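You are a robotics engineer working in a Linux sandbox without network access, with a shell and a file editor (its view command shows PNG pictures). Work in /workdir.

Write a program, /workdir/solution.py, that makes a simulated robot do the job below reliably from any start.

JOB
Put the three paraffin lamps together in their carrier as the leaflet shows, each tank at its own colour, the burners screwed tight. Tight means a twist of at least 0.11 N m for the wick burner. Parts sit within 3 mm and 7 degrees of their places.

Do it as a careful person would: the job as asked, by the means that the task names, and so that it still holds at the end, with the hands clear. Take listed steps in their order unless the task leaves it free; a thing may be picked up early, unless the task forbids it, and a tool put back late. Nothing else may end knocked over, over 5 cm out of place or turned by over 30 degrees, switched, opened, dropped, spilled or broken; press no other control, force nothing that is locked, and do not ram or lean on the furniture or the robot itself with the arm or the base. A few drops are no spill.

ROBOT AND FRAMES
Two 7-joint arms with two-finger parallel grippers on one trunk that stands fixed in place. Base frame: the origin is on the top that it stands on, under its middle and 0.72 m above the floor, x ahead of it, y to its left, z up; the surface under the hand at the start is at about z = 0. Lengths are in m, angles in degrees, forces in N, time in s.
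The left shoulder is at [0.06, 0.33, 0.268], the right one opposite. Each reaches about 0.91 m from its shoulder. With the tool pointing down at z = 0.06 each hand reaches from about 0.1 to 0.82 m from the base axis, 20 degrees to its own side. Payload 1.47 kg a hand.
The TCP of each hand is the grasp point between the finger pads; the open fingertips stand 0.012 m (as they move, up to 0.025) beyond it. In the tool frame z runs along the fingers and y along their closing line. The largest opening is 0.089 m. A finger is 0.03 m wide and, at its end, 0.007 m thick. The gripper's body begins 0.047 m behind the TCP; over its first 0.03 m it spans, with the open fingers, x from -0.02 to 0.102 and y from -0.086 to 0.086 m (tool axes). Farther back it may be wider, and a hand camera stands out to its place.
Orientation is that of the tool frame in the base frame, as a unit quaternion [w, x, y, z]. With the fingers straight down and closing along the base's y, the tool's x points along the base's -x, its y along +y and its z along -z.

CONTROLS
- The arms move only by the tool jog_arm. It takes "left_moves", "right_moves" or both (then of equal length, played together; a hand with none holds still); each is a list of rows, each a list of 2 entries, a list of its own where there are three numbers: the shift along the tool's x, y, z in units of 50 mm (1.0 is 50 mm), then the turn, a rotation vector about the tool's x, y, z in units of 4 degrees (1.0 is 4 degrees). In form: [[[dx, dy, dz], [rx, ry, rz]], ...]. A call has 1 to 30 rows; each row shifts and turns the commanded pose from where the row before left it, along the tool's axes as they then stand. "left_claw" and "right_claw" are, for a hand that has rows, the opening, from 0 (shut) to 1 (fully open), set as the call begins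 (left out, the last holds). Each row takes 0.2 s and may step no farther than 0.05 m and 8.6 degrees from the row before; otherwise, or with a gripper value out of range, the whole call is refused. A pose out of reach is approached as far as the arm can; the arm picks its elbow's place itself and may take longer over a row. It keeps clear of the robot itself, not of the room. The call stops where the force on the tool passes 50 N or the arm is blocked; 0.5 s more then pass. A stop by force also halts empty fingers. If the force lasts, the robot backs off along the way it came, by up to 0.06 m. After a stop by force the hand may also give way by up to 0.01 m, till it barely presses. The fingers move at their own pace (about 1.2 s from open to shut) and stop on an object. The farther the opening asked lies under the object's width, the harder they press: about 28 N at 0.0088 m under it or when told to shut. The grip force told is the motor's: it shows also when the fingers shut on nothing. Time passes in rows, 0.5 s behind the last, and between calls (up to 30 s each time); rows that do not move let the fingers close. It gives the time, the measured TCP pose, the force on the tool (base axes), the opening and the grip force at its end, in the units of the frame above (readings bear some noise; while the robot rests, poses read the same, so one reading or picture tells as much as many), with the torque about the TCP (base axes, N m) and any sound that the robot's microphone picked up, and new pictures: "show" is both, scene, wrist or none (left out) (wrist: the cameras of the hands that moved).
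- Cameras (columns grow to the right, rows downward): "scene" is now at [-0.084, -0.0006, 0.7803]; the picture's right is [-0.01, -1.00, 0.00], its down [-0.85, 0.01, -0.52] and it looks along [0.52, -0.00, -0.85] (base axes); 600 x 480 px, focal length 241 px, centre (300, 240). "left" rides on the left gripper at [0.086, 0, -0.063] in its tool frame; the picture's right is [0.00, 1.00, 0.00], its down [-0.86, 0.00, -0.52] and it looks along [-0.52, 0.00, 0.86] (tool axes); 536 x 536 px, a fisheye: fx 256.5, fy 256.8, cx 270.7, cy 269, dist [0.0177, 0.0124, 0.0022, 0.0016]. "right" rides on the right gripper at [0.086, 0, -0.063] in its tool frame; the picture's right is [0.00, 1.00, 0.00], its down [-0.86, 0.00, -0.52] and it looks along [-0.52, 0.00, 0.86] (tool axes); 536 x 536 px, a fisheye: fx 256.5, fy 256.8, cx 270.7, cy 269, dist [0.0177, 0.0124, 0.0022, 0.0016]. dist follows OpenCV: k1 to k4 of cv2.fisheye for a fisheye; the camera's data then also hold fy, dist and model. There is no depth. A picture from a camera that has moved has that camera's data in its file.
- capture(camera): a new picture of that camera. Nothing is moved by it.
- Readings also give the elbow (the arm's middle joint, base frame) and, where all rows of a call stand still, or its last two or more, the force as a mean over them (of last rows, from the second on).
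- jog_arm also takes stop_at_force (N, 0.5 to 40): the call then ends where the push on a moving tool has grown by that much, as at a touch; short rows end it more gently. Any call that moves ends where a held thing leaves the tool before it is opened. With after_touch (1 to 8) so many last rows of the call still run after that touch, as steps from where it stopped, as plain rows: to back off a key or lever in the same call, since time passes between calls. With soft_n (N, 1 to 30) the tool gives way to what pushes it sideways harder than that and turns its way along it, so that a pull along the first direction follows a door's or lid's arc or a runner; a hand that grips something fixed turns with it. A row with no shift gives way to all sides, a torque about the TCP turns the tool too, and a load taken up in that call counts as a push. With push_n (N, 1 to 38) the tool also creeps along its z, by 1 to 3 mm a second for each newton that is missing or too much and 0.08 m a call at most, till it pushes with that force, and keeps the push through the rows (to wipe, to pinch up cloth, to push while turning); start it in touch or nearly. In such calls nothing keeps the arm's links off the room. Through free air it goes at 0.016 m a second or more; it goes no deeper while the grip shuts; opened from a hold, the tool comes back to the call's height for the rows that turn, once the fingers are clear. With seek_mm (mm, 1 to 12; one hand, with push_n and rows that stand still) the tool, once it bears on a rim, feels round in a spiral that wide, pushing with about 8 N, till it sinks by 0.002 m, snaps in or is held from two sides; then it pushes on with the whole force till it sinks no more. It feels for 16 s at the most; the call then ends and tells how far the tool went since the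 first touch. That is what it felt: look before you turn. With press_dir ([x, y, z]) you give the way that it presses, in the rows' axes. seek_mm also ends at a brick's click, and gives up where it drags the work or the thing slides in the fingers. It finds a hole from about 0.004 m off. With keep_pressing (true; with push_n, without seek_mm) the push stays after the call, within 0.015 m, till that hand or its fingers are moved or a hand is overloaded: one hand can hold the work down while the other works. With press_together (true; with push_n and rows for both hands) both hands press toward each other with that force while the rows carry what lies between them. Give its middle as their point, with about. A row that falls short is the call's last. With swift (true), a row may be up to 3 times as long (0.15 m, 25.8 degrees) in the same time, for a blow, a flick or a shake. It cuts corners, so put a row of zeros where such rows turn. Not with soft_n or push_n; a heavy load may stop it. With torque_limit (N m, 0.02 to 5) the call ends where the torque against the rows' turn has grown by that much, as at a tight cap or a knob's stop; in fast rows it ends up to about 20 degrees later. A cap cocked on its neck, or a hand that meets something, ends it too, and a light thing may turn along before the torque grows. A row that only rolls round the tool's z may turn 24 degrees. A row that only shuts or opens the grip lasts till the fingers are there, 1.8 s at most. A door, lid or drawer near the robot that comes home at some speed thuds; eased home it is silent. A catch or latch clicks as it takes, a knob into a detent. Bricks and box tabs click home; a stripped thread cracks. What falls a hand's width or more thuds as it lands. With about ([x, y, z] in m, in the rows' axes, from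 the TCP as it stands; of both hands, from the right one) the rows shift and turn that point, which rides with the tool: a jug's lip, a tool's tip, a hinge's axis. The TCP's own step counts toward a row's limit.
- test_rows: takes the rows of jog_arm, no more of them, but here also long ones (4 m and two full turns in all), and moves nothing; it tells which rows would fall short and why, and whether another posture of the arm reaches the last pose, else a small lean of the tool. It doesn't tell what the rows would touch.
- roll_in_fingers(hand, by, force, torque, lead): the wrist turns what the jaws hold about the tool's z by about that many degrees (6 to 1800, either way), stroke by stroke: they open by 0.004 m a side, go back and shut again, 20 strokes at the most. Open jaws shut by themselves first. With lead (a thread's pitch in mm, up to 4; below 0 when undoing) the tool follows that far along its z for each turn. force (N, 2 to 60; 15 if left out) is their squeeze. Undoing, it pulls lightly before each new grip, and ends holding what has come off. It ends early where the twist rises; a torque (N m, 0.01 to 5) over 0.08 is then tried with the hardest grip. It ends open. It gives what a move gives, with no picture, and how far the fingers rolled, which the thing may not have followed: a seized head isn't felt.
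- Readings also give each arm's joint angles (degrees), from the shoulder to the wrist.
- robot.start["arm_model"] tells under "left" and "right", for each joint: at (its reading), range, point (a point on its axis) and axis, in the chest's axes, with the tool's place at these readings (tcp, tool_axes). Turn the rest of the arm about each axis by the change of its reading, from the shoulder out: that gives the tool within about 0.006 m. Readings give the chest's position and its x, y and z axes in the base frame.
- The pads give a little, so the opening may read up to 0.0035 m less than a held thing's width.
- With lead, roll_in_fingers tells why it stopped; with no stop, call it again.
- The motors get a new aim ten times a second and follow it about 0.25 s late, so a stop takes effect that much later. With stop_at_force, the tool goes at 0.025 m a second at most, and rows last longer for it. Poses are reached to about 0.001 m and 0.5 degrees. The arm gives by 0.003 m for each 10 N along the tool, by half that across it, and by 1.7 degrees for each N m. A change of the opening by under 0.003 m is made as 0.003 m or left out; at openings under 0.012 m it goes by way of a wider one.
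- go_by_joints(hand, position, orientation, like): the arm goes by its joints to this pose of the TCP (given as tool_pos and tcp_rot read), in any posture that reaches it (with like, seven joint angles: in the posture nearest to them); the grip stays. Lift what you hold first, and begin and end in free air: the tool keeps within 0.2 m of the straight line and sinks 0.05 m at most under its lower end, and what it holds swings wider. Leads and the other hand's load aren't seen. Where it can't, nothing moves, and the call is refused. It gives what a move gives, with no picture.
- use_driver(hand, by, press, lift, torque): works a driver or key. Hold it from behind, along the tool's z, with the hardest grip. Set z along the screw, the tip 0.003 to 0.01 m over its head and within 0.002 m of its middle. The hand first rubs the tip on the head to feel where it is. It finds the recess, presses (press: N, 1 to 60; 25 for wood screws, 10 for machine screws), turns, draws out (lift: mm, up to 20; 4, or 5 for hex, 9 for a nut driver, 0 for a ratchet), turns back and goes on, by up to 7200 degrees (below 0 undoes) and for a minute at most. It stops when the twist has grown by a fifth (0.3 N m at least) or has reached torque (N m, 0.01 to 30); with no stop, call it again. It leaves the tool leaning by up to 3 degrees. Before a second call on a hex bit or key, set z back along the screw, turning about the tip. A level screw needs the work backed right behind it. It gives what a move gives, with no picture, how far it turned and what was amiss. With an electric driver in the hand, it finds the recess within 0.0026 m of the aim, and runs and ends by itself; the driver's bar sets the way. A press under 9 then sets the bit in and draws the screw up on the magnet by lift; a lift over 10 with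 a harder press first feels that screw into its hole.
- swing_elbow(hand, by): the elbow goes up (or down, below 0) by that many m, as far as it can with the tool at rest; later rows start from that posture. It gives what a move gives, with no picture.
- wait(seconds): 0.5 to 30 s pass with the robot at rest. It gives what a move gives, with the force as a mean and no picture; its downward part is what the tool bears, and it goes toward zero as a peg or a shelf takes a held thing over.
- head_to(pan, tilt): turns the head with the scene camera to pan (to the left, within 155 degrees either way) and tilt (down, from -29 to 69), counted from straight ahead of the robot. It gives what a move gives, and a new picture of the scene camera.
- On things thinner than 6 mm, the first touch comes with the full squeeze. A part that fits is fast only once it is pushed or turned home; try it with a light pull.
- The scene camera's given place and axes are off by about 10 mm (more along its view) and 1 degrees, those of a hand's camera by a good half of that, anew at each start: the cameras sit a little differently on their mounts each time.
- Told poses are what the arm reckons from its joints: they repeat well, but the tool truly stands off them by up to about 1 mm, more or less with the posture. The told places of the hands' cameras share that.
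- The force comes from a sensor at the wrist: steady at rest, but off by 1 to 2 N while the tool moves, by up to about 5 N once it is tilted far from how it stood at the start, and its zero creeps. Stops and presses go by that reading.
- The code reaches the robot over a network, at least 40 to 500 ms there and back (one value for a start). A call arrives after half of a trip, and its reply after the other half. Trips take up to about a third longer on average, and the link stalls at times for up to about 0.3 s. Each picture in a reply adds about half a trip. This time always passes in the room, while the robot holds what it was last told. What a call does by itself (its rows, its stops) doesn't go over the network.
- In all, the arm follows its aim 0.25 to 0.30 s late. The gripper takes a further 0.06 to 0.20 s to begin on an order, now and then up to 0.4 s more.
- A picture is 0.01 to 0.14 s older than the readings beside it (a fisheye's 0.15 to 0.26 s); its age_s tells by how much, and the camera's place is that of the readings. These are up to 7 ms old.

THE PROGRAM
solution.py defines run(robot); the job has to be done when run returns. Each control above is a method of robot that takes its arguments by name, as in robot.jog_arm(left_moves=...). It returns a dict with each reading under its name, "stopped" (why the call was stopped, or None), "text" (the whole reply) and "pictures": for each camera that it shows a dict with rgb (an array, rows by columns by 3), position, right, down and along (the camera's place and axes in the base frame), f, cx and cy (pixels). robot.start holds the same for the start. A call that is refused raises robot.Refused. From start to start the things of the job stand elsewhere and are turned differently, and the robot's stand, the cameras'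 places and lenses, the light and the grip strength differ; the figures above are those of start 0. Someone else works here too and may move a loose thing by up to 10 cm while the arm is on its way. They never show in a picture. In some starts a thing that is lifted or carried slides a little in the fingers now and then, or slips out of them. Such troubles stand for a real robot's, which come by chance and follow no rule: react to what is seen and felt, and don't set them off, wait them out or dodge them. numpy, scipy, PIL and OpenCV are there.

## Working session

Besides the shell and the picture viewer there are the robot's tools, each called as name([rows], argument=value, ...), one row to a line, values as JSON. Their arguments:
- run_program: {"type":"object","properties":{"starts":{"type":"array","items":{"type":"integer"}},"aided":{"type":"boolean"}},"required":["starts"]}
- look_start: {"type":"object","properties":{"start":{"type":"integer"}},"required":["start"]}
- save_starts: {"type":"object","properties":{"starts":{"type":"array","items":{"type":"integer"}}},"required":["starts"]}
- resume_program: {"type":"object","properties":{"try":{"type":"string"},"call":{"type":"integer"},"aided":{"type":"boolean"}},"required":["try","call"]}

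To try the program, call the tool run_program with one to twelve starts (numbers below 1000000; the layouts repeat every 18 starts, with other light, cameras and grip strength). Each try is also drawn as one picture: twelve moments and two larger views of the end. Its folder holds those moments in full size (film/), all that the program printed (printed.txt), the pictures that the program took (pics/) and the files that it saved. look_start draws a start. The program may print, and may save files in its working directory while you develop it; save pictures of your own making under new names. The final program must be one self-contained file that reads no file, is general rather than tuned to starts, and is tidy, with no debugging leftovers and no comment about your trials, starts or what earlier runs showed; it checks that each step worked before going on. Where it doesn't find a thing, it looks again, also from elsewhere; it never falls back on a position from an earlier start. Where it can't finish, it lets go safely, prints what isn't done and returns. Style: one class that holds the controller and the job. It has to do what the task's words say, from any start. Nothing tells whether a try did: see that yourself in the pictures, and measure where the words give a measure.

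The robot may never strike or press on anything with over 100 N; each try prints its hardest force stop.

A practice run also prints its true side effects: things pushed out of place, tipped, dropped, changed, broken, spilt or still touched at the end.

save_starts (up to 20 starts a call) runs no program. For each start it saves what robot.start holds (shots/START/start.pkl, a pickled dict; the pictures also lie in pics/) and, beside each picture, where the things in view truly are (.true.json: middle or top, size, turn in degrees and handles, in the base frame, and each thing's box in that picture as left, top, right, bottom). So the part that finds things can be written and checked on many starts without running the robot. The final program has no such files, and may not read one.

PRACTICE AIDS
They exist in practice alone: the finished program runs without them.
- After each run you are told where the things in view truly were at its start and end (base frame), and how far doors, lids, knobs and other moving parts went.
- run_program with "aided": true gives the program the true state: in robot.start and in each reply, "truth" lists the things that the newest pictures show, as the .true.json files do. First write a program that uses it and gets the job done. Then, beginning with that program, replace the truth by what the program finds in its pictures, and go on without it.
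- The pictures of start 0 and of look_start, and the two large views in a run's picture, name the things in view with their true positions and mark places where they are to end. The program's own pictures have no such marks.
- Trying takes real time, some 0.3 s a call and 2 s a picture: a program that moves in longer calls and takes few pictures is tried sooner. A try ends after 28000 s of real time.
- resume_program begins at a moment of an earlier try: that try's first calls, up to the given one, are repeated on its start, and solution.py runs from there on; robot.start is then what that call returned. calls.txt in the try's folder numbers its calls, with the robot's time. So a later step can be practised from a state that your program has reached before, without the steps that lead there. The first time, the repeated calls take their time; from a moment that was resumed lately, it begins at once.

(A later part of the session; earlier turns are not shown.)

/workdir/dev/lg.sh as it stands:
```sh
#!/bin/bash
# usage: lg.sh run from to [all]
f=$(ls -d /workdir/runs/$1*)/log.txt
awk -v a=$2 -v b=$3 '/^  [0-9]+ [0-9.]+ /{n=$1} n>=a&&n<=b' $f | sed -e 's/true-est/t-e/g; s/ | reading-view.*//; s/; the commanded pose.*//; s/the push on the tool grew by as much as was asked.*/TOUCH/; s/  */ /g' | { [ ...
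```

run_program(starts=[108,110,112,113,115,116,117,119,122,123,124,125], aided=true)

```text
start 108: the program ran to its end; ended at 988 s after 371 calls; force stops 0; side effects: none; picture: runs/020_start108/film.png
truly, at the start (base frame, m): lamp carrier middle [0.26, 0.015, 0.026], turned -90.0 degrees; red lamp tank middle [0.314, 0.414, 0.031], turned -92.0 degrees; flame dome middle [0.192, -0.513, 0.013], turned -21.0 degrees; glass chimney middle [0.58, -0.29, 0.048], turned 160.0 degrees; reflector middle [0.211, -0.387, 0.055], turned -90.0 degrees; green lamp tank middle [0.462, 0.446, 0.028], turned -31.0 degrees; flame dome middle [0.433, -0.49, 0.013], turned 162.0 degrees; glass chimney middle [0.3, -0.303, 0.056], turned -90.0 degrees; reflector middle [0.299, -0.387, 0.055], turned -90.0 degrees; blue lamp tank middle [0.182, 0.399, 0.031], turned 72.0 degrees; flame dome middle [0.311, -0.483, 0.013], turned 126.0 degrees; glass chimney middle [0.388, -0.303, 0.056], turned -90.0 degrees; reflector middle [0.387, -0.387, 0.055], turned -90.0 degrees; wick burner middle [0.221, 0.318, 0.041], turned -92.0 degrees; wick burner middle [0.305, 0.252, 0.019], turned 115.0 degrees; wick burner middle [0.403, 0.367, 0.024], turned 145.0 degrees
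truly, at the end (base frame, m): lamp carrier middle [0.26, 0.015, 0.026], turned -90.0 degrees; red lamp tank middle [0.261, 0.111, 0.037], turned -89.0 degrees; flame dome middle [0.254, -0.081, 0.084], turned 79.0 degrees; glass chimney middle [0.254, -0.081, 0.119], turned -140.0 degrees; reflector middle [0.287, 0.112, 0.083], turned 89.0 degrees; green lamp tank middle [0.26, 0.015, 0.037], turned -90.0 degrees; flame dome middle [0.254, 0.015, 0.084], turned -119.0 degrees; glass chimney middle [0.255, 0.111, 0.119], turned -11.0 degrees; reflector middle [0.286, 0.015, 0.083], turned -91.0 degrees; blue lamp tank middle [0.26, -0.081, 0.037], turned -90.0 degrees; flame dome middle [0.255, 0.111, 0.084], turned -136.0 degrees; glass chimney middle [0.254, 0.015, 0.119], turned -30.0 degrees; reflector middle [0.287, -0.081, 0.083], turned -90.0 degrees; wick burner middle [0.255, -0.081, 0.063], turned -129.0 degrees; wick burner middle [0.255, 0.015, 0.063], turned 2.0 degrees; wick burner middle [0.255, 0.111, 0.063], turned -7.0 degrees
The three lamps are put together.
real 3628 sim 988.1 calls 371 RETAKE 120 blue burner; RETAKE 142 green burner; RETAKE 165 red burner; tipped 284; RETAKE 288 red reflector; rim 316 chimney 19; rim 320 chimney 19

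start 110: the program ran to its end; ended at 958 s after 369 calls; force stops 0; side effects: none; picture: runs/020_start110/film.png
truly, at the start (base frame, m): lamp carrier middle [0.31, 0.065, 0.026], turned -90.0 degrees; red lamp tank middle [0.413, 0.548, 0.023], turned -132.0 degrees; flame dome middle [0.244, -0.414, 0.013], turned -11.0 degrees; glass chimney middle [0.442, -0.263, 0.056], turned -33.0 degrees; reflector middle [0.261, -0.337, 0.055], turned -90.0 degrees; green lamp tank middle [0.599, 0.485, 0.023], turned -67.0 degrees; flame dome middle [0.326, -0.127, 0.013], turned -41.0 degrees; glass chimney middle [0.35, -0.253, 0.056], turned -90.0 degrees; reflector middle [0.349, -0.337, 0.055], turned -90.0 degrees; blue lamp tank middle [0.288, 0.487, 0.031], turned 176.0 degrees; flame dome middle [0.4, 0.014, 0.013], turned 66.0 degrees; glass chimney middle [0.178, -0.327, 0.048], turned 64.0 degrees; reflector middle [0.437, -0.337, 0.055], turned -90.0 degrees; wick burner middle [0.262, 0.343, 0.041], turned -90.0 degrees; wick burner middle [0.389, 0.4, 0.024], turned 141.0 degrees; wick burner middle [0.505, 0.386, 0.016], turned 75.0 degrees
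truly, at the end (base frame, m): lamp carrier middle [0.31, 0.065, 0.026], turned -90.0 degrees; red lamp tank middle [0.311, 0.161, 0.037], turned -90.0 degrees; flame dome middle [0.304, -0.032, 0.084], turned 9.0 degrees; glass chimney middle [0.306, 0.16, 0.119], turned 32.0 degrees; reflector middle [0.337, 0.161, 0.083], turned -90.0 degrees; green lamp tank middle [0.311, 0.065, 0.037], turned -90.0 degrees; flame dome middle [0.305, 0.065, 0.084], turned -22.0 degrees; glass chimney middle [0.304, 0.065, 0.119], turned -29.0 degrees; reflector middle [0.337, 0.065, 0.083], turned -91.0 degrees; blue lamp tank middle [0.311, -0.031, 0.037], turned -90.0 degrees; flame dome middle [0.305, 0.16, 0.084], turned 64.0 degrees; glass chimney middle [0.305, -0.032, 0.119], turned 104.0 degrees; reflector middle [0.337, -0.031, 0.083], turned -90.0 degrees; wick burner middle [0.305, -0.031, 0.063], turned -107.0 degrees; wick burner middle [0.305, 0.065, 0.063], turned -11.0 degrees; wick burner middle [0.306, 0.16, 0.063], turned -53.0 degrees
The three lamps are put together.
real 3565 sim 958.1 calls 369 swung 136 burner 2; RETAKE 141 green burner; RETAKE 167 red burner; MISSED 219 dome; rim 311 chimney 20; rim 315 chimney 20

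start 112: the program ran to its end; ended at 1033 s after 427 calls; force stops 0; side effects: none; picture: runs/020_start112/film.png
truly, at the start (base frame, m): lamp carrier middle [0.26, 0.015, 0.026], turned -90.0 degrees; red lamp tank middle [0.325, 0.41, 0.031], turned -92.0 degrees; flame dome middle [0.195, -0.538, 0.013], turned -89.0 degrees; glass chimney middle [0.212, -0.303, 0.056], turned -90.0 degrees; reflector middle [0.211, -0.387, 0.055], turned -90.0 degrees; green lamp tank middle [0.45, 0.398, 0.031], turned 17.0 degrees; flame dome middle [0.569, -0.3, 0.013], turned 16.0 degrees; glass chimney middle [0.3, -0.303, 0.056], turned -90.0 degrees; reflector middle [0.299, -0.387, 0.055], turned -90.0 degrees; blue lamp tank middle [0.246, 0.418, 0.031], turned -168.0 degrees; flame dome middle [0.359, -0.075, 0.013], turned -20.0 degrees; glass chimney middle [0.499, -0.481, 0.048], turned 0.0 degrees; reflector middle [0.387, -0.387, 0.055], turned -90.0 degrees; wick burner middle [0.233, 0.314, 0.041], turned -92.0 degrees; wick burner middle [0.321, 0.311, 0.041], turned -92.0 degrees; wick burner middle [0.348, 0.224, 0.016], turned 109.0 degrees
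truly, at the end (base frame, m): lamp carrier middle [0.26, 0.015, 0.026], turned -90.0 degrees; red lamp tank middle [0.262, 0.11, 0.037], turned -90.0 degrees; flame dome middle [0.254, -0.081, 0.084], turned 14.0 degrees; glass chimney middle [0.256, 0.11, 0.119], turned -10.0 degrees; reflector middle [0.288, 0.11, 0.083], turned 90.0 degrees; green lamp tank middle [0.26, 0.015, 0.037], turned -90.0 degrees; flame dome middle [0.254, 0.015, 0.084], turned 76.0 degrees; glass chimney middle [0.254, 0.015, 0.119], turned -31.0 degrees; reflector middle [0.287, 0.015, 0.083], turned -90.0 degrees; blue lamp tank middle [0.26, -0.081, 0.037], turned -90.0 degrees; flame dome middle [0.256, 0.11, 0.084], turned -23.0 degrees; glass chimney middle [0.254, -0.081, 0.119], turned 82.0 degrees; reflector middle [0.287, -0.082, 0.083], turned -90.0 degrees; wick burner middle [0.255, -0.081, 0.063], turned -108.0 degrees; wick burner middle [0.255, 0.015, 0.063], turned -151.0 degrees; wick burner middle [0.257, 0.11, 0.063], turned -28.0 degrees
The three lamps are put together.
real 3823 sim 1032.5 calls 427 RETAKE 119 blue burner; RETAKE 157 red burner; MISSED 211 dome; REFUSED 213 go_by_joints; tipped 287; tipped 289; RETAKE 291 red reflector; RETAKE 299 green reflector; tipped 311; RETAKE 313 red reflector; tipped 327; RETAKE 327 red reflector; rim 356 chimney 7; rim 395 chimney 18; rim 399 chimney 19; rim 403 chimney 19; rim 407 chimney 19; rim 411 chimney 19

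start 113: the program ran to its end; ended at 1062 s after 387 calls; force stops 0; side effects: none; picture: runs/020_start113/film.png
truly, at the start (base frame, m): lamp carrier middle [0.26, 0.115, 0.026], turned -90.0 degrees; red lamp tank middle [0.285, 0.5, 0.031], turned -91.0 degrees; flame dome middle [0.288, -0.075, 0.013], turned -10.0 degrees; glass chimney middle [0.217, -0.381, 0.048], turned -69.0 degrees; reflector middle [0.211, -0.287, 0.055], turned -90.0 degrees; green lamp tank middle [0.397, 0.488, 0.031], turned -20.0 degrees; flame dome middle [0.2, -0.206, 0.021], turned 47.0 degrees; glass chimney middle [0.3, -0.203, 0.056], turned -90.0 degrees; reflector middle [0.299, -0.287, 0.055], turned -90.0 degrees; blue lamp tank middle [0.176, 0.523, 0.031], turned 143.0 degrees; flame dome middle [0.523, -0.222, 0.013], turned 97.0 degrees; glass chimney middle [0.551, -0.317, 0.048], turned -43.0 degrees; reflector middle [0.387, -0.287, 0.055], turned -90.0 degrees; wick burner middle [0.194, 0.402, 0.041], turned -91.0 degrees; wick burner middle [0.325, 0.341, 0.019], turned 103.0 degrees; wick burner middle [0.37, 0.399, 0.041], turned -91.0 degrees
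truly, at the end (base frame, m): lamp carrier middle [0.26, 0.115, 0.026], turned -90.0 degrees; red lamp tank middle [0.261, 0.211, 0.037], turned -89.0 degrees; flame dome middle [0.255, 0.211, 0.084], turned -10.0 degrees; glass chimney middle [0.254, 0.018, 0.119], turned 12.0 degrees; reflector middle [0.287, 0.018, 0.083], turned 90.0 degrees; green lamp tank middle [0.261, 0.115, 0.037], turned -89.0 degrees; flame dome middle [0.255, 0.115, 0.084], turned 65.0 degrees; glass chimney middle [0.256, 0.21, 0.119], turned -10.0 degrees; reflector middle [0.287, 0.116, 0.083], turned -90.0 degrees; blue lamp tank middle [0.261, 0.019, 0.037], turned -90.0 degrees; flame dome middle [0.255, 0.018, 0.084], turned 134.0 degrees; glass chimney middle [0.255, 0.115, 0.119], turned 16.0 degrees; reflector middle [0.288, 0.212, 0.083], turned -90.0 degrees; wick burner middle [0.256, 0.115, 0.063], turned -169.0 degrees; wick burner middle [0.256, 0.211, 0.063], turned -37.0 degrees; wick burner middle [0.255, 0.019, 0.063], turned -170.0 degrees
The three lamps are put together.
real 3759 sim 1062.1 calls 387 RETAKE 144 green burner; RETAKE 167 red burner; SEARCH 221 {'dome': 1}; -> 226 {}; rim 326 chimney 6; rim 348 chimney 18

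start 115: the program ran to its end; ended at 2188 s after 1031 calls; force stops 0; side effects: none; picture: runs/020_start115/film.png
truly, at the start (base frame, m): lamp carrier middle [0.31, -0.085, 0.026], turned -90.0 degrees; red lamp tank middle [0.387, 0.425, 0.023], turned -20.0 degrees; flame dome middle [0.357, -0.582, 0.013], turned 3.0 degrees; glass chimney middle [0.147, -0.593, 0.048], turned 3.0 degrees; reflector middle [0.261, -0.487, 0.055], turned -90.0 degrees; green lamp tank middle [0.492, 0.35, 0.029], turned 144.0 degrees; flame dome middle [0.437, -0.4, 0.021], turned -130.0 degrees; glass chimney middle [0.35, -0.403, 0.056], turned -90.0 degrees; reflector middle [0.349, -0.487, 0.055], turned -90.0 degrees; blue lamp tank middle [0.284, 0.336, 0.031], turned -170.0 degrees; flame dome middle [0.395, -0.285, 0.013], turned 83.0 degrees; glass chimney middle [0.628, -0.537, 0.048], turned 27.0 degrees; reflector middle [0.437, -0.487, 0.055], turned -90.0 degrees; wick burner middle [0.262, 0.193, 0.041], turned -90.0 degrees; wick burner middle [0.35, 0.193, 0.041], turned -90.0 degrees; night lamp leaflet middle [0.535, -0.085, 0.133], turned -90.0 degrees
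truly, at the end (base frame, m): lamp carrier middle [0.31, -0.085, 0.026], turned -90.0 degrees; red lamp tank middle [0.31, 0.012, 0.037], turned -90.0 degrees; flame dome middle [0.305, 0.012, 0.084], turned 102.0 degrees; glass chimney middle [0.147, -0.593, 0.048], turned 3.0 degrees; reflector middle [0.261, -0.487, 0.055], turned -90.0 degrees; green lamp tank middle [0.311, -0.084, 0.037], turned -90.0 degrees; flame dome middle [0.305, -0.084, 0.084], turned -64.0 degrees; glass chimney middle [0.35, -0.403, 0.056], turned -90.0 degrees; reflector middle [0.349, -0.487, 0.055], turned -90.0 degrees; blue lamp tank middle [0.312, -0.18, 0.037], turned -90.0 degrees; flame dome middle [0.404, -0.257, 0.013], turned 75.0 degrees; glass chimney middle [0.628, -0.537, 0.048], turned 27.0 degrees; reflector middle [0.437, -0.487, 0.055], turned -90.0 degrees; wick burner middle [0.305, -0.084, 0.063], turned -114.0 degrees; wick burner middle [0.307, -0.18, 0.063], turned -132.0 degrees; wick burner middle [0.305, 0.012, 0.063], turned -5.0 degrees
Giving up: a dome can't be put in
Not done: dome of the blue lamp, reflector of the red lamp, reflector of the green lamp, reflector of the blue lamp, chimney of the red lamp, chimney of the green lamp, chimney of the blue lamp
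real 8993 sim 2188.2 calls 1031 MISSED 147 burner; rim 203 dome 9; rim 207 dome 9; rim 211 dome 7; rim 215 dome 11; rim 219 dome 10; rim 223 dome 6; rim 245 dome 22; rim 249 dome 5; rim 253 dome 5; rim 257 dome 11; rim 261 dome 4; rim 265 dome 10; rim 292 dome 6; rim 296 dome 9; rim 300 dome 11; rim 320 dome 6; rim 324 dome 6; rim 328 dome 6; rim 332 dome 6; rim 336 dome 9; rim 340 dome 6; rim 362 dome 20; rim 366 dome 5; rim 370 dome 10; rim 374 dome 20; rim 378 dome 6; rim 382 dome 20; rim 405 dome 10; rim 409 dome 6; rim 413 dome 21; rim 417 dome 6; rim 421 dome 21; rim 425 dome 20; rim 447 dome 9; rim 451 dome 9; rim 455 dome 6; rim 459 dome 6; rim 463 dome 6; rim 467 dome 6; rim 490 dome 10; rim 494 dome 6; rim 498 dome 6; rim 502 dome 11; rim 506 dome 6; rim 510 dome 10; rim 532 dome 10; rim 536 dome 5; rim 540 dome 23; rim 544 dome 10; rim 548 dome 9; rim 552 dome 21; rim 575 dome 9; rim 579 dome 9; rim 583 dome

start 116: the program ran to its end; ended at 2205 s after 1171 calls; force stops 0; side effects: none; picture: runs/020_start116/film.png
truly, at the start (base frame, m): lamp carrier middle [0.26, -0.035, 0.026], turned -90.0 degrees; red lamp tank middle [0.301, 0.343, 0.031], turned -90.0 degrees; flame dome middle [0.2, -0.548, 0.013], turned -79.0 degrees; glass chimney middle [0.532, -0.401, 0.048], turned 100.0 degrees; reflector middle [0.211, -0.437, 0.055], turned -90.0 degrees; green lamp tank middle [0.452, 0.343, 0.027], turned -108.0 degrees; flame dome middle [0.338, -0.284, 0.021], turned 57.0 degrees; glass chimney middle [0.3, -0.353, 0.056], turned -90.0 degrees; reflector middle [0.299, -0.437, 0.055], turned -90.0 degrees; blue lamp tank middle [0.209, 0.39, 0.031], turned 92.0 degrees; flame dome middle [0.134, -0.459, 0.013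], turned 67.0 degrees; glass chimney middle [0.53, -0.327, 0.048], turned 112.0 degrees; reflector middle [0.387, -0.437, 0.055], turned -90.0 degrees; wick burner middle [0.184, 0.293, 0.024], turned 33.0 degrees; wick burner middle [0.329, 0.133, 0.016], turned -170.0 degrees; wick burner middle [0.388, 0.243, 0.041], turned -90.0 degrees
truly, at the end (base frame, m): lamp carrier middle [0.26, -0.035, 0.026], turned -90.0 degrees; red lamp tank middle [0.261, 0.061, 0.037], turned -89.0 degrees; flame dome middle [0.255, -0.036, 0.084], turned 93.0 degrees; glass chimney middle [0.532, -0.401, 0.048], turned 100.0 degrees; reflector middle [0.211, -0.437, 0.055], turned -90.0 degrees; green lamp tank middle [0.261, -0.036, 0.037], turned -90.0 degrees; flame dome middle [0.255, 0.061, 0.084], turned 118.0 degrees; glass chimney middle [0.3, -0.353, 0.056], turned -90.0 degrees; reflector middle [0.299, -0.437, 0.055], turned -90.0 degrees; blue lamp tank middle [0.261, -0.131, 0.037], turned -90.0 degrees; flame dome middle [0.078, 0.256, 0.013], turned 105.0 degrees; glass chimney middle [0.53, -0.327, 0.048], turned 112.0 degrees; reflector middle [0.387, -0.437, 0.055], turned -90.0 degrees; wick burner middle [0.256, 0.061, 0.063], turned -171.0 degrees; wick burner middle [0.256, -0.036, 0.063], turned 13.0 degrees; wick burner middle [0.256, -0.131, 0.063], turned -148.0 degrees
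Giving up: time
Not done: dome of the blue lamp, reflector of the red lamp, reflector of the green lamp, reflector of the blue lamp, chimney of the red lamp, chimney of the green lamp, chimney of the blue lamp
real 9245 sim 2204.7 calls 1171 RETAKE 135 green burner; RETAKE 161 red burner; rim 200 dome 8; STOPPED 201 jog_arm stopped in row 2 (right hand): the held thing left the tool; the comma; LOST 202 dome; SEARCH 203 {'dome': 1}; -> 258 {'dome': 1}; rim 277 dome 23; rim 281 dome 22; rim 285 dome 22; rim 289 dome 22; rim 293 dome 23; rim 297 dome 22; rim 303 dome 23; rim 307 dome 23; rim 311 dome 23; rim 315 dome 23; rim 319 dome 22; rim 323 dome 24; rim 329 dome 22; rim 333 dome 22; rim 337 dome 22; rim 341 dome 21; rim 345 dome 22; rim 349 dome 21; rim 374 dome 22; rim 378 dome 22; rim 382 dome 22; rim 386 dome 22; rim 390 dome 21; rim 394 dome 21; rim 400 dome 20; rim 404 dome 20; rim 408 dome 20; rim 412 dome 23; rim 416 dome 21; rim 420 dome 20; rim 426 dome 22; rim 430 dome 18; rim 434 dome 22; rim 438 dome 20; rim 442 dome 19; rim 446 dome 18; rim 473 dome 23; rim 477 dome 22; rim 481 dome 23; rim 485 dome 22; rim 4

start 117: the program ran to its end; ended at 982 s after 346 calls; force stops 0; side effects: none; picture: runs/020_start117/film.png
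truly, at the start (base frame, m): lamp carrier middle [0.31, -0.035, 0.026], turned -90.0 degrees; red lamp tank middle [0.352, 0.383, 0.031], turned -81.0 degrees; flame dome middle [0.564, -0.388, 0.013], turned 49.0 degrees; glass chimney middle [0.378, -0.234, 0.048], turned -48.0 degrees; reflector middle [0.261, -0.437, 0.055], turned -90.0 degrees; green lamp tank middle [0.502, 0.416, 0.026], turned -75.0 degrees; flame dome middle [0.195, -0.408, 0.013], turned 103.0 degrees; glass chimney middle [0.35, -0.353, 0.056], turned -90.0 degrees; reflector middle [0.349, -0.437, 0.055], turned -90.0 degrees; blue lamp tank middle [0.239, 0.372, 0.031], turned -54.0 degrees; flame dome middle [0.399, 0.015, 0.013], turned -117.0 degrees; glass chimney middle [0.26, -0.524, 0.048], turned -169.0 degrees; reflector middle [0.437, -0.437, 0.055], turned -90.0 degrees; wick burner middle [0.278, 0.27, 0.041], turned -81.0 degrees; wick burner middle [0.425, 0.179, 0.016], turned -104.0 degrees; wick burner middle [0.498, 0.277, 0.019], turned -116.0 degrees
truly, at the end (base frame, m): lamp carrier middle [0.31, -0.035, 0.026], turned -90.0 degrees; red lamp tank middle [0.312, 0.061, 0.037], turned -89.0 degrees; flame dome middle [0.307, 0.062, 0.084], turned 128.0 degrees; glass chimney middle [0.306, 0.062, 0.119], turned -9.0 degrees; reflector middle [0.339, 0.062, 0.083], turned -90.0 degrees; green lamp tank middle [0.311, -0.035, 0.037], turned -89.0 degrees; flame dome middle [0.305, -0.035, 0.084], turned -178.0 degrees; glass chimney middle [0.305, -0.035, 0.119], turned -29.0 degrees; reflector middle [0.337, -0.035, 0.083], turned -90.0 degrees; blue lamp tank middle [0.311, -0.131, 0.037], turned -89.0 degrees; flame dome middle [0.305, -0.132, 0.084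], turned -140.0 degrees; glass chimney middle [0.305, -0.132, 0.119], turned -89.0 degrees; reflector middle [0.338, -0.13, 0.083], turned -90.0 degrees; wick burner middle [0.306, -0.131, 0.063], turned -116.0 degrees; wick burner middle [0.306, -0.035, 0.063], turned -42.0 degrees; wick burner middle [0.306, 0.061, 0.063], turned -28.0 degrees
The three lamps are put together.
real 3500 sim 982.2 calls 346 swung 114 burner 3; RETAKE 119 blue burner; RETAKE 142 green burner; RETAKE 166 red burner; rim 330 chimney 19

start 119: the program ran to its end; ended at 947 s after 359 calls; force stops 0; side effects: none; picture: runs/020_start119/film.png
truly, at the start (base frame, m): lamp carrier middle [0.315, -0.037, 0.026], turned -90.0 degrees; red lamp tank middle [0.355, 0.441, 0.027], turned -47.0 degrees; flame dome middle [0.453, -0.516, 0.013], turned -34.0 degrees; glass chimney middle [0.556, -0.396, 0.048], turned -73.0 degrees; reflector middle [0.261, -0.437, 0.055], turned -90.0 degrees; green lamp tank middle [0.579, 0.273, 0.023], turned -155.0 degrees; flame dome middle [0.414, -0.313, 0.021], turned 50.0 degrees; glass chimney middle [0.35, -0.353, 0.056], turned -90.0 degrees; reflector middle [0.349, -0.437, 0.055], turned -90.0 degrees; blue lamp tank middle [0.223, 0.422, 0.031], turned 158.0 degrees; flame dome middle [0.374, -0.572, 0.013], turned 164.0 degrees; glass chimney middle [0.523, -0.529, 0.048], turned 98.0 degrees; reflector middle [0.437, -0.437, 0.055], turned -90.0 degrees; wick burner middle [0.24, 0.264, 0.041], turned -93.0 degrees; wick burner middle [0.328, 0.26, 0.041], turned -93.0 degrees; wick burner middle [0.384, 0.313, 0.024], turned 127.0 degrees
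truly, at the end (base frame, m): lamp carrier middle [0.315, -0.038, 0.026], turned -90.0 degrees; red lamp tank middle [0.316, 0.059, 0.037], turned -89.0 degrees; flame dome middle [0.309, -0.038, 0.084], turned 47.0 degrees; glass chimney middle [0.31, -0.038, 0.119], turned -13.0 degrees; reflector middle [0.343, 0.06, 0.083], turned -90.0 degrees; green lamp tank middle [0.316, -0.038, 0.037], turned -90.0 degrees; flame dome middle [0.31, 0.059, 0.084], turned 90.0 degrees; glass chimney middle [0.31, 0.058, 0.119], turned -30.0 degrees; reflector middle [0.341, -0.038, 0.083], turned -91.0 degrees; blue lamp tank middle [0.315, -0.134, 0.037], turned -90.0 degrees; flame dome middle [0.309, -0.135, 0.084], turned -118.0 degrees; glass chimney middle [0.309, -0.134, 0.119], turned 158.0 degrees; reflector middle [0.342, -0.134, 0.083], turned -91.0 degrees; wick burner middle [0.31, -0.038, 0.063], turned -133.0 degrees; wick burner middle [0.31, -0.134, 0.063], turned -132.0 degrees; wick burner middle [0.311, 0.058, 0.063], turned -11.0 degrees
The three lamps are put together.
real 3537 sim 947.3 calls 359 MISSED 74 green tank; SEARCH 96 {'green tank': 1}; -> 100 {}; rim 112 tank 9; RETAKE 151 green burner; swung 169 burner 4; RETAKE 174 red burner; rim 324 chimney 6

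start 122: the program ran to its end; ended at 973 s after 359 calls; force stops 0; side effects: none; picture: runs/020_start122/film.png
truly, at the start (base frame, m): lamp carrier middle [0.31, -0.035, 0.026], turned -90.0 degrees; red lamp tank middle [0.358, 0.468, 0.023], turned 131.0 degrees; flame dome middle [0.571, -0.363, 0.013], turned -124.0 degrees; glass chimney middle [0.599, -0.529, 0.048], turned 37.0 degrees; reflector middle [0.261, -0.437, 0.055], turned -90.0 degrees; green lamp tank middle [0.49, 0.416, 0.027], turned 71.0 degrees; flame dome middle [0.184, -0.386, 0.013], turned -76.0 degrees; glass chimney middle [0.35, -0.353, 0.056], turned -90.0 degrees; reflector middle [0.349, -0.437, 0.055], turned -90.0 degrees; blue lamp tank middle [0.237, 0.336, 0.031], turned -84.0 degrees; flame dome middle [0.371, -0.556, 0.013], turned 122.0 degrees; glass chimney middle [0.525, -0.449, 0.048], turned 126.0 degrees; reflector middle [0.437, -0.437, 0.055], turned -90.0 degrees; wick burner middle [0.262, 0.243, 0.041], turned -90.0 degrees; wick burner middle [0.378, 0.293, 0.024], turned 161.0 degrees; wick burner middle [0.492, 0.201, 0.016], turned -49.0 degrees
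truly, at the end (base frame, m): lamp carrier middle [0.31, -0.035, 0.026], turned -90.0 degrees; red lamp tank middle [0.311, 0.061, 0.037], turned -89.0 degrees; flame dome middle [0.306, 0.062, 0.084], turned -65.0 degrees; glass chimney middle [0.307, -0.131, 0.119], turned 96.0 degrees; reflector middle [0.339, -0.13, 0.083], turned -90.0 degrees; green lamp tank middle [0.312, -0.034, 0.037], turned -90.0 degrees; flame dome middle [0.307, -0.035, 0.084], turned -17.0 degrees; glass chimney middle [0.306, 0.062, 0.119], turned -29.0 degrees; reflector middle [0.339, -0.034, 0.083], turned -90.0 degrees; blue lamp tank middle [0.312, -0.131, 0.037], turned -90.0 degrees; flame dome middle [0.307, -0.132, 0.084], turned -155.0 degrees; glass chimney middle [0.307, -0.035, 0.119], turned -174.0 degrees; reflector middle [0.339, 0.062, 0.083], turned -90.0 degrees; wick burner middle [0.307, -0.131, 0.063], turned -110.0 degrees; wick burner middle [0.307, -0.034, 0.063], turned 40.0 degrees; wick burner middle [0.306, 0.061, 0.063], turned -96.0 degrees
The three lamps are put together.
real 3634 sim 972.8 calls 359 SEARCH 79 {'green tank': 1}; -> 84 {}; RETAKE 175 red burner; rim 306 chimney 18

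start 123: the program ran to its end; ended at 986 s after 387 calls; force stops 0; side effects: none; picture: runs/020_start123/film.png
truly, at the start (base frame, m): lamp carrier middle [0.26, -0.185, 0.026], turned -90.0 degrees; red lamp tank middle [0.27, 0.241, 0.031], turned 51.0 degrees; flame dome middle [0.363, -0.431, 0.021], turned -110.0 degrees; glass chimney middle [0.463, -0.708, 0.048], turned -15.0 degrees; reflector middle [0.211, -0.587, 0.055], turned -90.0 degrees; green lamp tank middle [0.517, 0.169, 0.023], turned -168.0 degrees; flame dome middle [0.398, -0.706, 0.013], turned 37.0 degrees; glass chimney middle [0.3, -0.503, 0.056], turned -90.0 degrees; reflector middle [0.299, -0.587, 0.055], turned -90.0 degrees; blue lamp tank middle [0.075, 0.178, 0.023], turned -8.0 degrees; flame dome middle [0.141, -0.586, 0.013], turned 58.0 degrees; glass chimney middle [0.194, -0.674, 0.048], turned -70.0 degrees; reflector middle [0.387, -0.587, 0.055], turned -90.0 degrees; wick burner middle [0.212, 0.093, 0.041], turned -90.0 degrees; wick burner middle [0.3, 0.093, 0.041], turned -90.0 degrees; wick burner middle [0.346, 0.139, 0.024], turned -176.0 degrees
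truly, at the end (base frame, m): lamp carrier middle [0.26, -0.185, 0.026], turned -90.0 degrees; red lamp tank middle [0.26, -0.09, 0.037], turned -90.0 degrees; flame dome middle [0.254, -0.09, 0.084], turned -51.0 degrees; glass chimney middle [0.254, -0.281, 0.119], turned 5.0 degrees; reflector middle [0.286, -0.089, 0.083], turned 90.0 degrees; green lamp tank middle [0.26, -0.185, 0.037], turned -90.0 degrees; flame dome middle [0.254, -0.281, 0.084], turned 116.0 degrees; glass chimney middle [0.254, -0.09, 0.119], turned -10.0 degrees; reflector middle [0.287, -0.184, 0.083], turned -89.0 degrees; blue lamp tank middle [0.26, -0.281, 0.037], turned -90.0 degrees; flame dome middle [0.254, -0.185, 0.084], turned 157.0 degrees; glass chimney middle [0.254, -0.184, 0.119], turned 31.0 degrees; reflector middle [0.287, -0.281, 0.083], turned -89.0 degrees; wick burner middle [0.255, -0.185, 0.063], turned -110.0 degrees; wick burner middle [0.255, -0.281, 0.063], turned -110.0 degrees; wick burner middle [0.255, -0.09, 0.063], turned 74.0 degrees
The three lamps are put together.
real 3515 sim 986.1 calls 387 RETAKE 181 red burner; rim 295 reflector 21; rim 299 reflector 23; rim 367 chimney 18; rim 371 chimney 19

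start 124: the program ran to its end; ended at 923 s after 347 calls; force stops 0; side effects: none; picture: runs/020_start124/film.png
truly, at the start (base frame, m): lamp carrier middle [0.31, 0.015, 0.026], turned -90.0 degrees; red lamp tank middle [0.311, 0.404, 0.031], turned -26.0 degrees; flame dome middle [0.512, -0.374, 0.013], turned -125.0 degrees; glass chimney middle [0.353, -0.233, 0.056], turned -34.0 degrees; reflector middle [0.257, -0.394, 0.055], turned -88.0 degrees; green lamp tank middle [0.457, 0.468, 0.028], turned 130.0 degrees; flame dome middle [0.406, -0.097, 0.013], turned 106.0 degrees; glass chimney middle [0.343, -0.306, 0.056], turned -88.0 degrees; reflector middle [0.345, -0.39, 0.055], turned -88.0 degrees; blue lamp tank middle [0.3, 0.519, 0.023], turned -7.0 degrees; flame dome middle [0.318, -0.42, 0.021], turned 102.0 degrees; glass chimney middle [0.586, -0.367, 0.048], turned -19.0 degrees; reflector middle [0.433, -0.387, 0.055], turned -88.0 degrees; wick burner middle [0.244, 0.342, 0.024], turned -65.0 degrees; wick burner middle [0.35, 0.293, 0.041], turned -90.0 degrees; wick burner middle [0.523, 0.346, 0.016], turned -67.0 degrees
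truly, at the end (base frame, m): lamp carrier middle [0.31, 0.015, 0.026], turned -90.0 degrees; red lamp tank middle [0.312, 0.111, 0.037], turned -89.0 degrees; flame dome middle [0.306, -0.083, 0.084], turned -66.0 degrees; glass chimney middle [0.306, 0.112, 0.119], turned 25.0 degrees; reflector middle [0.339, -0.082, 0.083], turned -90.0 degrees; green lamp tank middle [0.311, 0.015, 0.037], turned -90.0 degrees; flame dome middle [0.306, 0.111, 0.084], turned 127.0 degrees; glass chimney middle [0.305, 0.015, 0.119], turned -28.0 degrees; reflector middle [0.337, 0.015, 0.083], turned -90.0 degrees; blue lamp tank middle [0.312, -0.082, 0.037], turned -90.0 degrees; flame dome middle [0.305, 0.014, 0.084], turned 163.0 degrees; glass chimney middle [0.307, -0.082, 0.119], turned 21.0 degrees; reflector middle [0.339, 0.112, 0.083], turned -90.0 degrees; wick burner middle [0.306, 0.015, 0.063], turned 172.0 degrees; wick burner middle [0.306, -0.082, 0.063], turned -150.0 degrees; wick burner middle [0.307, 0.111, 0.063], turned 19.0 degrees
The three lamps are put together.
real 3325 sim 923.4 calls 347 MISSED 58 blue tank; SEARCH 62 {'blue tank': 1}; -> 66 {}; RETAKE 168 red burner

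start 125: the program ran to its end; ended at 1086 s after 386 calls; force stops 1, the hardest at 50 N; side effects: none; picture: runs/020_start125/film.png
truly, at the start (base frame, m): lamp carrier middle [0.31, -0.035, 0.026], turned -90.0 degrees; red lamp tank middle [0.398, 0.412, 0.028], turned -2.0 degrees; flame dome middle [0.289, -0.35, 0.021], turned -45.0 degrees; glass chimney middle [0.399, -0.15, 0.048], turned -82.0 degrees; reflector middle [0.261, -0.437, 0.055], turned -90.0 degrees; green lamp tank middle [0.511, 0.333, 0.027], turned -132.0 degrees; flame dome middle [0.175, -0.45, 0.013], turned -87.0 degrees; glass chimney middle [0.35, -0.353, 0.056], turned -90.0 degrees; reflector middle [0.349, -0.437, 0.055], turned -90.0 degrees; blue lamp tank middle [0.247, 0.419, 0.028], turned 165.0 degrees; flame dome middle [0.404, -0.295, 0.021], turned -42.0 degrees; glass chimney middle [0.586, -0.311, 0.021], turned -67.0 degrees; reflector middle [0.437, -0.437, 0.055], turned -90.0 degrees; wick burner middle [0.24, 0.299, 0.024], turned 54.0 degrees; wick burner middle [0.35, 0.243, 0.041], turned -90.0 degrees; wick burner middle [0.438, 0.243, 0.041], turned -90.0 degrees
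truly, at the end (base frame, m): lamp carrier middle [0.31, -0.035, 0.026], turned -90.0 degrees; red lamp tank middle [0.312, 0.061, 0.037], turned -89.0 degrees; flame dome middle [0.307, -0.035, 0.084], turned 14.0 degrees; glass chimney middle [0.306, 0.062, 0.119], turned -61.0 degrees; reflector middle [0.339, -0.131, 0.083], turned -90.0 degrees; green lamp tank middle [0.312, -0.035, 0.037], turned -90.0 degrees; flame dome middle [0.307, -0.131, 0.084], turned -33.0 degrees; glass chimney middle [0.306, -0.036, 0.119], turned -29.0 degrees; reflector middle [0.339, -0.035, 0.083], turned -90.0 degrees; blue lamp tank middle [0.312, -0.131, 0.037], turned -90.0 degrees; flame dome middle [0.306, 0.061, 0.084], turned -2.0 degrees; glass chimney middle [0.307, -0.132, 0.119], turned 18.0 degrees; reflector middle [0.339, 0.062, 0.083], turned -89.0 degrees; wick burner middle [0.306, 0.061, 0.063], turned 135.0 degrees; wick burner middle [0.307, -0.131, 0.063], turned -126.0 degrees; wick burner middle [0.307, -0.035, 0.063], turned -130.0 degrees
The three lamps are put together.
real 4035 sim 1086.2 calls 386 SEARCH 75 {'green tank': 1}; -> 79 {}; STOPPED 218 jog_arm stopped in row 1 (right hand): the force on the tool passed its limit ; MISSED 220 dome; tipped 290; RETAKE 290 blue reflector; rim 370 chimney 19
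```

```bash
cd /workdir; W=190 dev/lg.sh 020_start115 95 262 | cut -c1-190 | grep -v "^TEXT"
```

```text
LOWER red tank gap 0.1 off [0.7 -1.0] t-e [0.8 0.7 -0.1] tilt 0/0.2 yaw -90/-90.4
CONFIRM red red tank True [0.7 0.1 0.0]<0.0 0.0 0.0> like 0.49 t-e [1.4 0.8 0.0] tilt 0/0.0 yaw -90/-90.6
INSTALL blue burner 226.2
PLAN burner [0.351 0.196 0.051] tilt 0 ('left', 'pitch', 0, 'cost 3.0', True, 'w42') cpu 0.2
IDENT burner 0.57 t-e [0.2 -0.3 0.6] tilt 0/0.0 yaw -90/-90.0
PLAN burner [0.35 0.193 0.05 ] tilt 0 ('left', 'pitch', 0, 'cost 2.9', True, 'w42') cpu 0.2
GRASP True 0.0425 [-0.2 0.0 -0.2]<0.0 -0.1 0.0> t-e [0.3 -0.2 -0.6] tilt 0/0.1 yaw -90/-90.0
BASE blue tank True [2.8 -1.2 0.0]<0.0 0.0 -0.2> like 0.60 t-e [0.4 1.2 0.0] tilt 0/0.0 yaw -90/-90.9
HELD burner prior: t-e [0.1 -0.3 -0.3] tilt 0/0.1 yaw -131/-130.6 | moved [0.3 0.1 -0.4] foot [0.4 0.1 -0.4] like 0.39 swung 0.0
LOWER burner gap 4.6 off [0.3 -0.8] t-e [0.4 0.7 0.4] tilt 1/0.5 yaw -132/-130.5
SCREW True 1071.0 sank 1.7
INSTALL green burner 346.1
PLAN burner [0.263 0.197 0.049] tilt 0 ('left', 'pitch', 0, 'cost 4.2', True, 'w42') cpu 0.2
IDENT burner 0.58 t-e [-0.1 -1.1 0.6] tilt 0/0.0 yaw -90/-90.0
PLAN burner [0.262 0.194 0.05 ] tilt 0 ('left', 'pitch', 0, 'cost 3.5', True, 'w42') cpu 0.2
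GRASP True 0.0425 [0.3 0.0 0.2]<0.0 -0.1 -0.0> t-e [1.4 0.0 -0.6] tilt 0/0.2 yaw -90/-90.1
BASE green tank True [2.7 -1.1 -0.0]<0.0 0.0 0.0> like 0.52 t-e [0.6 1.1 -0.0] tilt 0/0.0 yaw -90/-90.7
HELD burner prior: t-e [2.3 -0.7 0.4] tilt 0/0.2 yaw -114/-110.6 | moved [1.8 0.1 0.7] foot [1.8 0.1 0.7] like 0.39 swung 0.0
LOWER burner gap 4.6 off [0.1 -0.1] t-e [0.8 0.3 0.4] tilt 1/0.3 yaw -114/-110.6
SCREW True 1072.0 sank 2.5
INSTALL red burner 465.9
PLAN burner [0.514 0.139 0.022] tilt 61 ('left', 'pitch', 0, 'cost 14.1', False, 'w11') cpu 4.0
IDENT burner 0.42 t-e [0.8 2.2 3.9] tilt 62/60.1 yaw -32/83.5
PLAN burner [0.515 0.135 0.017] tilt 60 ('left', 'pitch', 0, 'cost 14.6', False, 'w11') cpu 2.2
GRASP False 0.0211 False False
** MISSED 147 burner
INSTALL red burner 499.3
PLAN burner [0.515 0.135 0.017] tilt 60 ('left', 'pitch', 0, 'cost 20.0', False, 'w11') cpu 4.3
IDENT burner 0.31 t-e [0.1 -0.1 1.8] tilt 62/61.1 yaw -35/83.4
PLAN burner [0.519 0.137 0.019] tilt 61 ('left', 'pitch', 0, 'cost 18.0', False, 'w11') cpu 2.2
GRASP True 0.0132 [-0.1 0.0 0.4]<-0.0 0.1 0.0> t-e [0.1 -1.5 -1.1] tilt 62/61.0 yaw -37/83.4
HELD burner prior: t-e [0.7 0.0 -0.9] tilt 61/61.9 yaw 90/-150.1 | moved [-1.0 -0.2 0.2] foot [-1.0 -0.2 0.2] like 0.54 swung 0.0
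LOWER burner gap -1.4 off [1.2 -0.2] t-e [1.4 0.8 2.0] tilt 62/62.1 yaw 90/-150.6
INSTALL red burner 543.5
PLAN burner [0.457 0.392 0.02 ] tilt 62 ('left', 'pitch', 0, 'cost 4.9', True, 'w42') cpu 0.1
IDENT burner 0.54 t-e [0.6 0.3 1.0] tilt 62/61.8 yaw 95/-153.6
PLAN burner [0.459 0.393 0.02 ] tilt 62 ('left', 'pitch', 0, 'cost 3.7', True, 'w42') cpu 0.1
GRASP True 0.0425 [-0.1 0.0 -0.0]<0.0 0.2 0.0> t-e [1.1 -1.2 -0.0] tilt 62/61.8 yaw 96/-153.9
BASE red tank True [-0.3 0.8 0.0]<0.0 0.0 -0.0> like 0.60 t-e [1.0 -0.2 -0.0] tilt 0/0.0 yaw -90/-90.6
HELD burner prior: t-e [1.2 -0.5 0.8] tilt 0/0.2 yaw -12/89.5 | moved [0.6 0.1 1.3] foot [0.6 0.1 1.3] like 0.41 swung 0.0
LOWER burner gap 4.2 off [0.4 -0.4] t-e [-0.2 0.3 0.8] tilt 0/0.3 yaw -12/89.0
SCREW True 1060.0 sank 3.0
INSTALL red dome 665.8
PLAN dome [ 0.395 -0.285 0.012] tilt 0 ('right', 'pitch', 0, 'cost 6.4', True, 'w27') cpu 0.5
IDENT dome 0.75 t-e [0.1 -0.3 0.6] tilt 0/0.0 yaw 83/-90.0
PLAN dome [ 0.395 -0.285 0.012] tilt 0 ('right', 'pitch', 0, 'cost 4.7', True, 'w27') cpu 0.1
GRASP True 0.0269 [0.6 0.0 -0.3]<-0.0 -0.0 0.0> t-e [-0.2 -0.1 -0.6] tilt 0/0.0 yaw 83/-89.9
BASE red tank True [-0.8 1.0 0.0]<0.0 0.0 0.1> like 0.38 t-e [1.7 -2.2 -0.0] tilt 0/0.0 yaw -89/-90.5
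HELD dome prior: t-e [-2.7 0.4 -1.3] tilt 0/0.1 yaw 122/-50.6 | moved [-1.9 0.0 -2.2] foot [-1.9 0.0 -2.2] like 0.46 swung 0.0
LOWER dome gap 9.4 off [-0.1 0.2] t-e [-0.9 1.7 -2.0] tilt 1/0.4 yaw 123/-50.0
** rim 203 dome 9
BASE red tank True [0.3 0.6 0.0]<0.0 0.0 0.1> like 0.44 t-e [1.4 -2.7 -0.0] tilt 0/0.0 yaw -89/-90.4
HELD dome prior: t-e [-0.7 -0.6 0.9] tilt 1/0.4 yaw 123/-50.2 | moved [-0.0 0.0 -0.2] foot [-0.0 0.0 -0.2] like 0.48 swung 0.0
LOWER dome gap 9.5 off [1.0 -0.2] t-e [-0.7 1.9 -2.0] tilt 3/0.1 yaw 122/-50.6
** rim 207 dome 9
BASE red tank True [0.2 0.3 0.0]<0.0 0.0 0.1> like 0.46 t-e [1.2 -3.0 -0.0] tilt 0/0.0 yaw -89/-90.3
HELD dome prior: t-e [-0.4 0.3 1.0] tilt 3/0.3 yaw 122/-50.7 | moved [0.2 0.0 -0.7] foot [0.2 0.0 -0.7] like 0.46 swung 0.0
LOWER dome gap 7.1 off [0.5 0.1] t-e [-1.0 0.8 -2.6] tilt 1/0.2 yaw 121/-50.6
** rim 211 dome 7
BASE red tank True [-0.1 0.7 0.0]<0.0 0.0 0.1> like 0.44 t-e [1.4 -3.8 -0.0] tilt 0/0.0 yaw -89/-90.3
HELD dome prior: t-e [-0.8 0.2 1.8] tilt 1/0.2 yaw 121/-50.6 | moved [0.2 0.0 0.3] foot [0.2 0.0 0.3] like 0.45 swung 0.0
LOWER dome gap 10.6 off [0.5 0.1] t-e [-0.5 1.1 -2.1] tilt 1/0.3 yaw 121/-50.2
** rim 215 dome 11
BASE red tank True [-0.1 0.1 0.0]<0.0 0.0 0.1> like 0.44 t-e [1.4 -2.9 -0.0] tilt 0/0.0 yaw -89/-90.2
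HELD dome prior: t-e [-1.1 -0.6 1.1] tilt 0/0.2 yaw 121/-50.2 | moved [-0.2 0.0 0.1] foot [-0.2 0.0 0.1] like 0.45 swung 0.0
LOWER dome gap 10.4 off [-0.4 -0.4] t-e [-0.6 1.7 -2.9] tilt 1/0.6 yaw 121/-50.0
** rim 219 dome 10
BASE red tank True [-0.1 0.2 0.0]<0.0 0.0 0.1> like 0.43 t-e [1.5 -3.1 -0.0] tilt 0/0.0 yaw -89/-90.1
HELD dome prior: t-e [-1.3 -0.7 1.0] tilt 1/0.6 yaw 121/-50.2 | moved [-0.0 0.0 0.0] foot [-0.0 0.0 0.0] like 0.45 swung 0.0
LOWER dome gap 6.5 off [0.1 -0.1] t-e [-0.6 0.9 -2.0] tilt 1/0.2 yaw 121/-50.2
** rim 223 dome 6
HELD dome prior: t-e [-1.0 0.2 1.0] tilt 1/0.1 yaw 81/-89.8 | moved [-0.2 0.0 -0.1] foot [-0.2 0.0 -0.1] like 0.37 swung 0.0
LOWER dome gap 2.7 off [0.1 0.1] t-e [0.0 1.6 -2.1] tilt 0/0.1 yaw 81/-90.2
INSTALL red dome 753.9
PLAN dome [ 0.437 -0.4 0.02 ] tilt 0 ('right', 'pitch', 0, 'cost 4.7', True, 'w27') cpu 0.2
IDENT dome 0.81 t-e [0.4 0.2 0.7] tilt 0/0.0 yaw -130/-90.0
PLAN dome [ 0.437 -0.4 0.02 ] tilt 0 ('right', 'pitch', 0, 'cost 4.5', True, 'w27') cpu 0.2
GRASP True 0.0264 [0.6 0.0 0.0]<0.0 -0.1 -0.0> t-e [0.3 -1.2 -0.7] tilt 0/0.3 yaw -129/-90.1
BASE red tank True [-0.0 0.4 0.0]<0.0 0.0 0.1> like 0.46 t-e [1.6 -3.5 -0.0] tilt 0/0.0 yaw -89/-90.0
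HELD dome prior: t-e [-2.2 -0.8 -2.4] tilt 0/0.2 yaw -69/-30.2 | moved [-1.8 0.0 -2.1] foot [-1.8 0.0 -2.1] like 0.46 swung 0.0
LOWER dome gap 22.1 off [-0.3 0.8] t-e [-1.4 2.0 -1.6] tilt 5/0.1 yaw -68/-30.2
** rim 245 dome 22
BASE red tank True [-0.2 -0.2 0.0]<0.0 0.0 0.0> like 0.43 t-e [1.8 -3.3 -0.0] tilt 0/0.0 yaw -90/-90.0
HELD dome prior: t-e [-0.8 -0.2 0.6] tilt 5/0.1 yaw -68/-30.2 | moved [0.6 -0.0 0.2] foot [0.6 -0.0 0.2] like 0.35 swung 0.0
LOWER dome gap 5.0 off [0.1 1.0] t-e [-1.2 1.3 -1.5] tilt 5/0.2 yaw -67/-29.8
** rim 249 dome 5
BASE red tank True [0.1 0.2 0.0]<0.0 0.0 0.0> like 0.45 t-e [1.7 -3.5 -0.0] tilt 0/0.0 yaw -90/-90.0
HELD dome prior: t-e [-1.5 -0.2 -0.3] tilt 5/0.2 yaw -67/-29.9 | moved [-0.0 -0.0 -0.2] foot [-0.0 -0.0 -0.2] like 0.33 swung 0.0
LOWER dome gap 4.8 off [-0.3 0.1] t-e [-0.5 0.7 -1.3] tilt 6/0.3 yaw -67/-30.3
** rim 253 dome 5
BASE red tank True [0.5 -0.2 0.0]<0.0 0.0 0.0> like 0.43 t-e [1.2 -3.4 -0.0] tilt 0/0.0 yaw -90/-89.9
HELD dome prior: t-e [-1.1 -0.7 -0.0] tilt 6/0.4 yaw -67/-30.3 | moved [-0.1 -0.0 -0.0] foot [-0.1 -0.0 -0.0] like 0.33 swung 0.0
LOWER dome gap 10.5 off [0.3 -0.3] t-e [-0.8 1.1 -2.0] tilt 5/0.1 yaw -67/-29.8
** rim 257 dome 11
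BASE red tank True [-0.3 -0.3 0.0]<0.0 0.0 0.0> like 0.45 t-e [1.6 -3.1 -0.0] tilt 0/0.0 yaw -90/-89.9
HELD dome prior: t-e [0.0 0.1 -0.3] tilt 5/0.1 yaw -67/-29.8 | moved [0.1 -0.0 -0.0] foot [0.1 -0.0 -0.0] like 0.33 swung 0.0
LOWER dome gap 4.2 off [1.0 0.6] t-e [-1.0 1.3 -1.7] tilt 5/0.3 yaw -67/-30.3
** rim 261 dome 4
```

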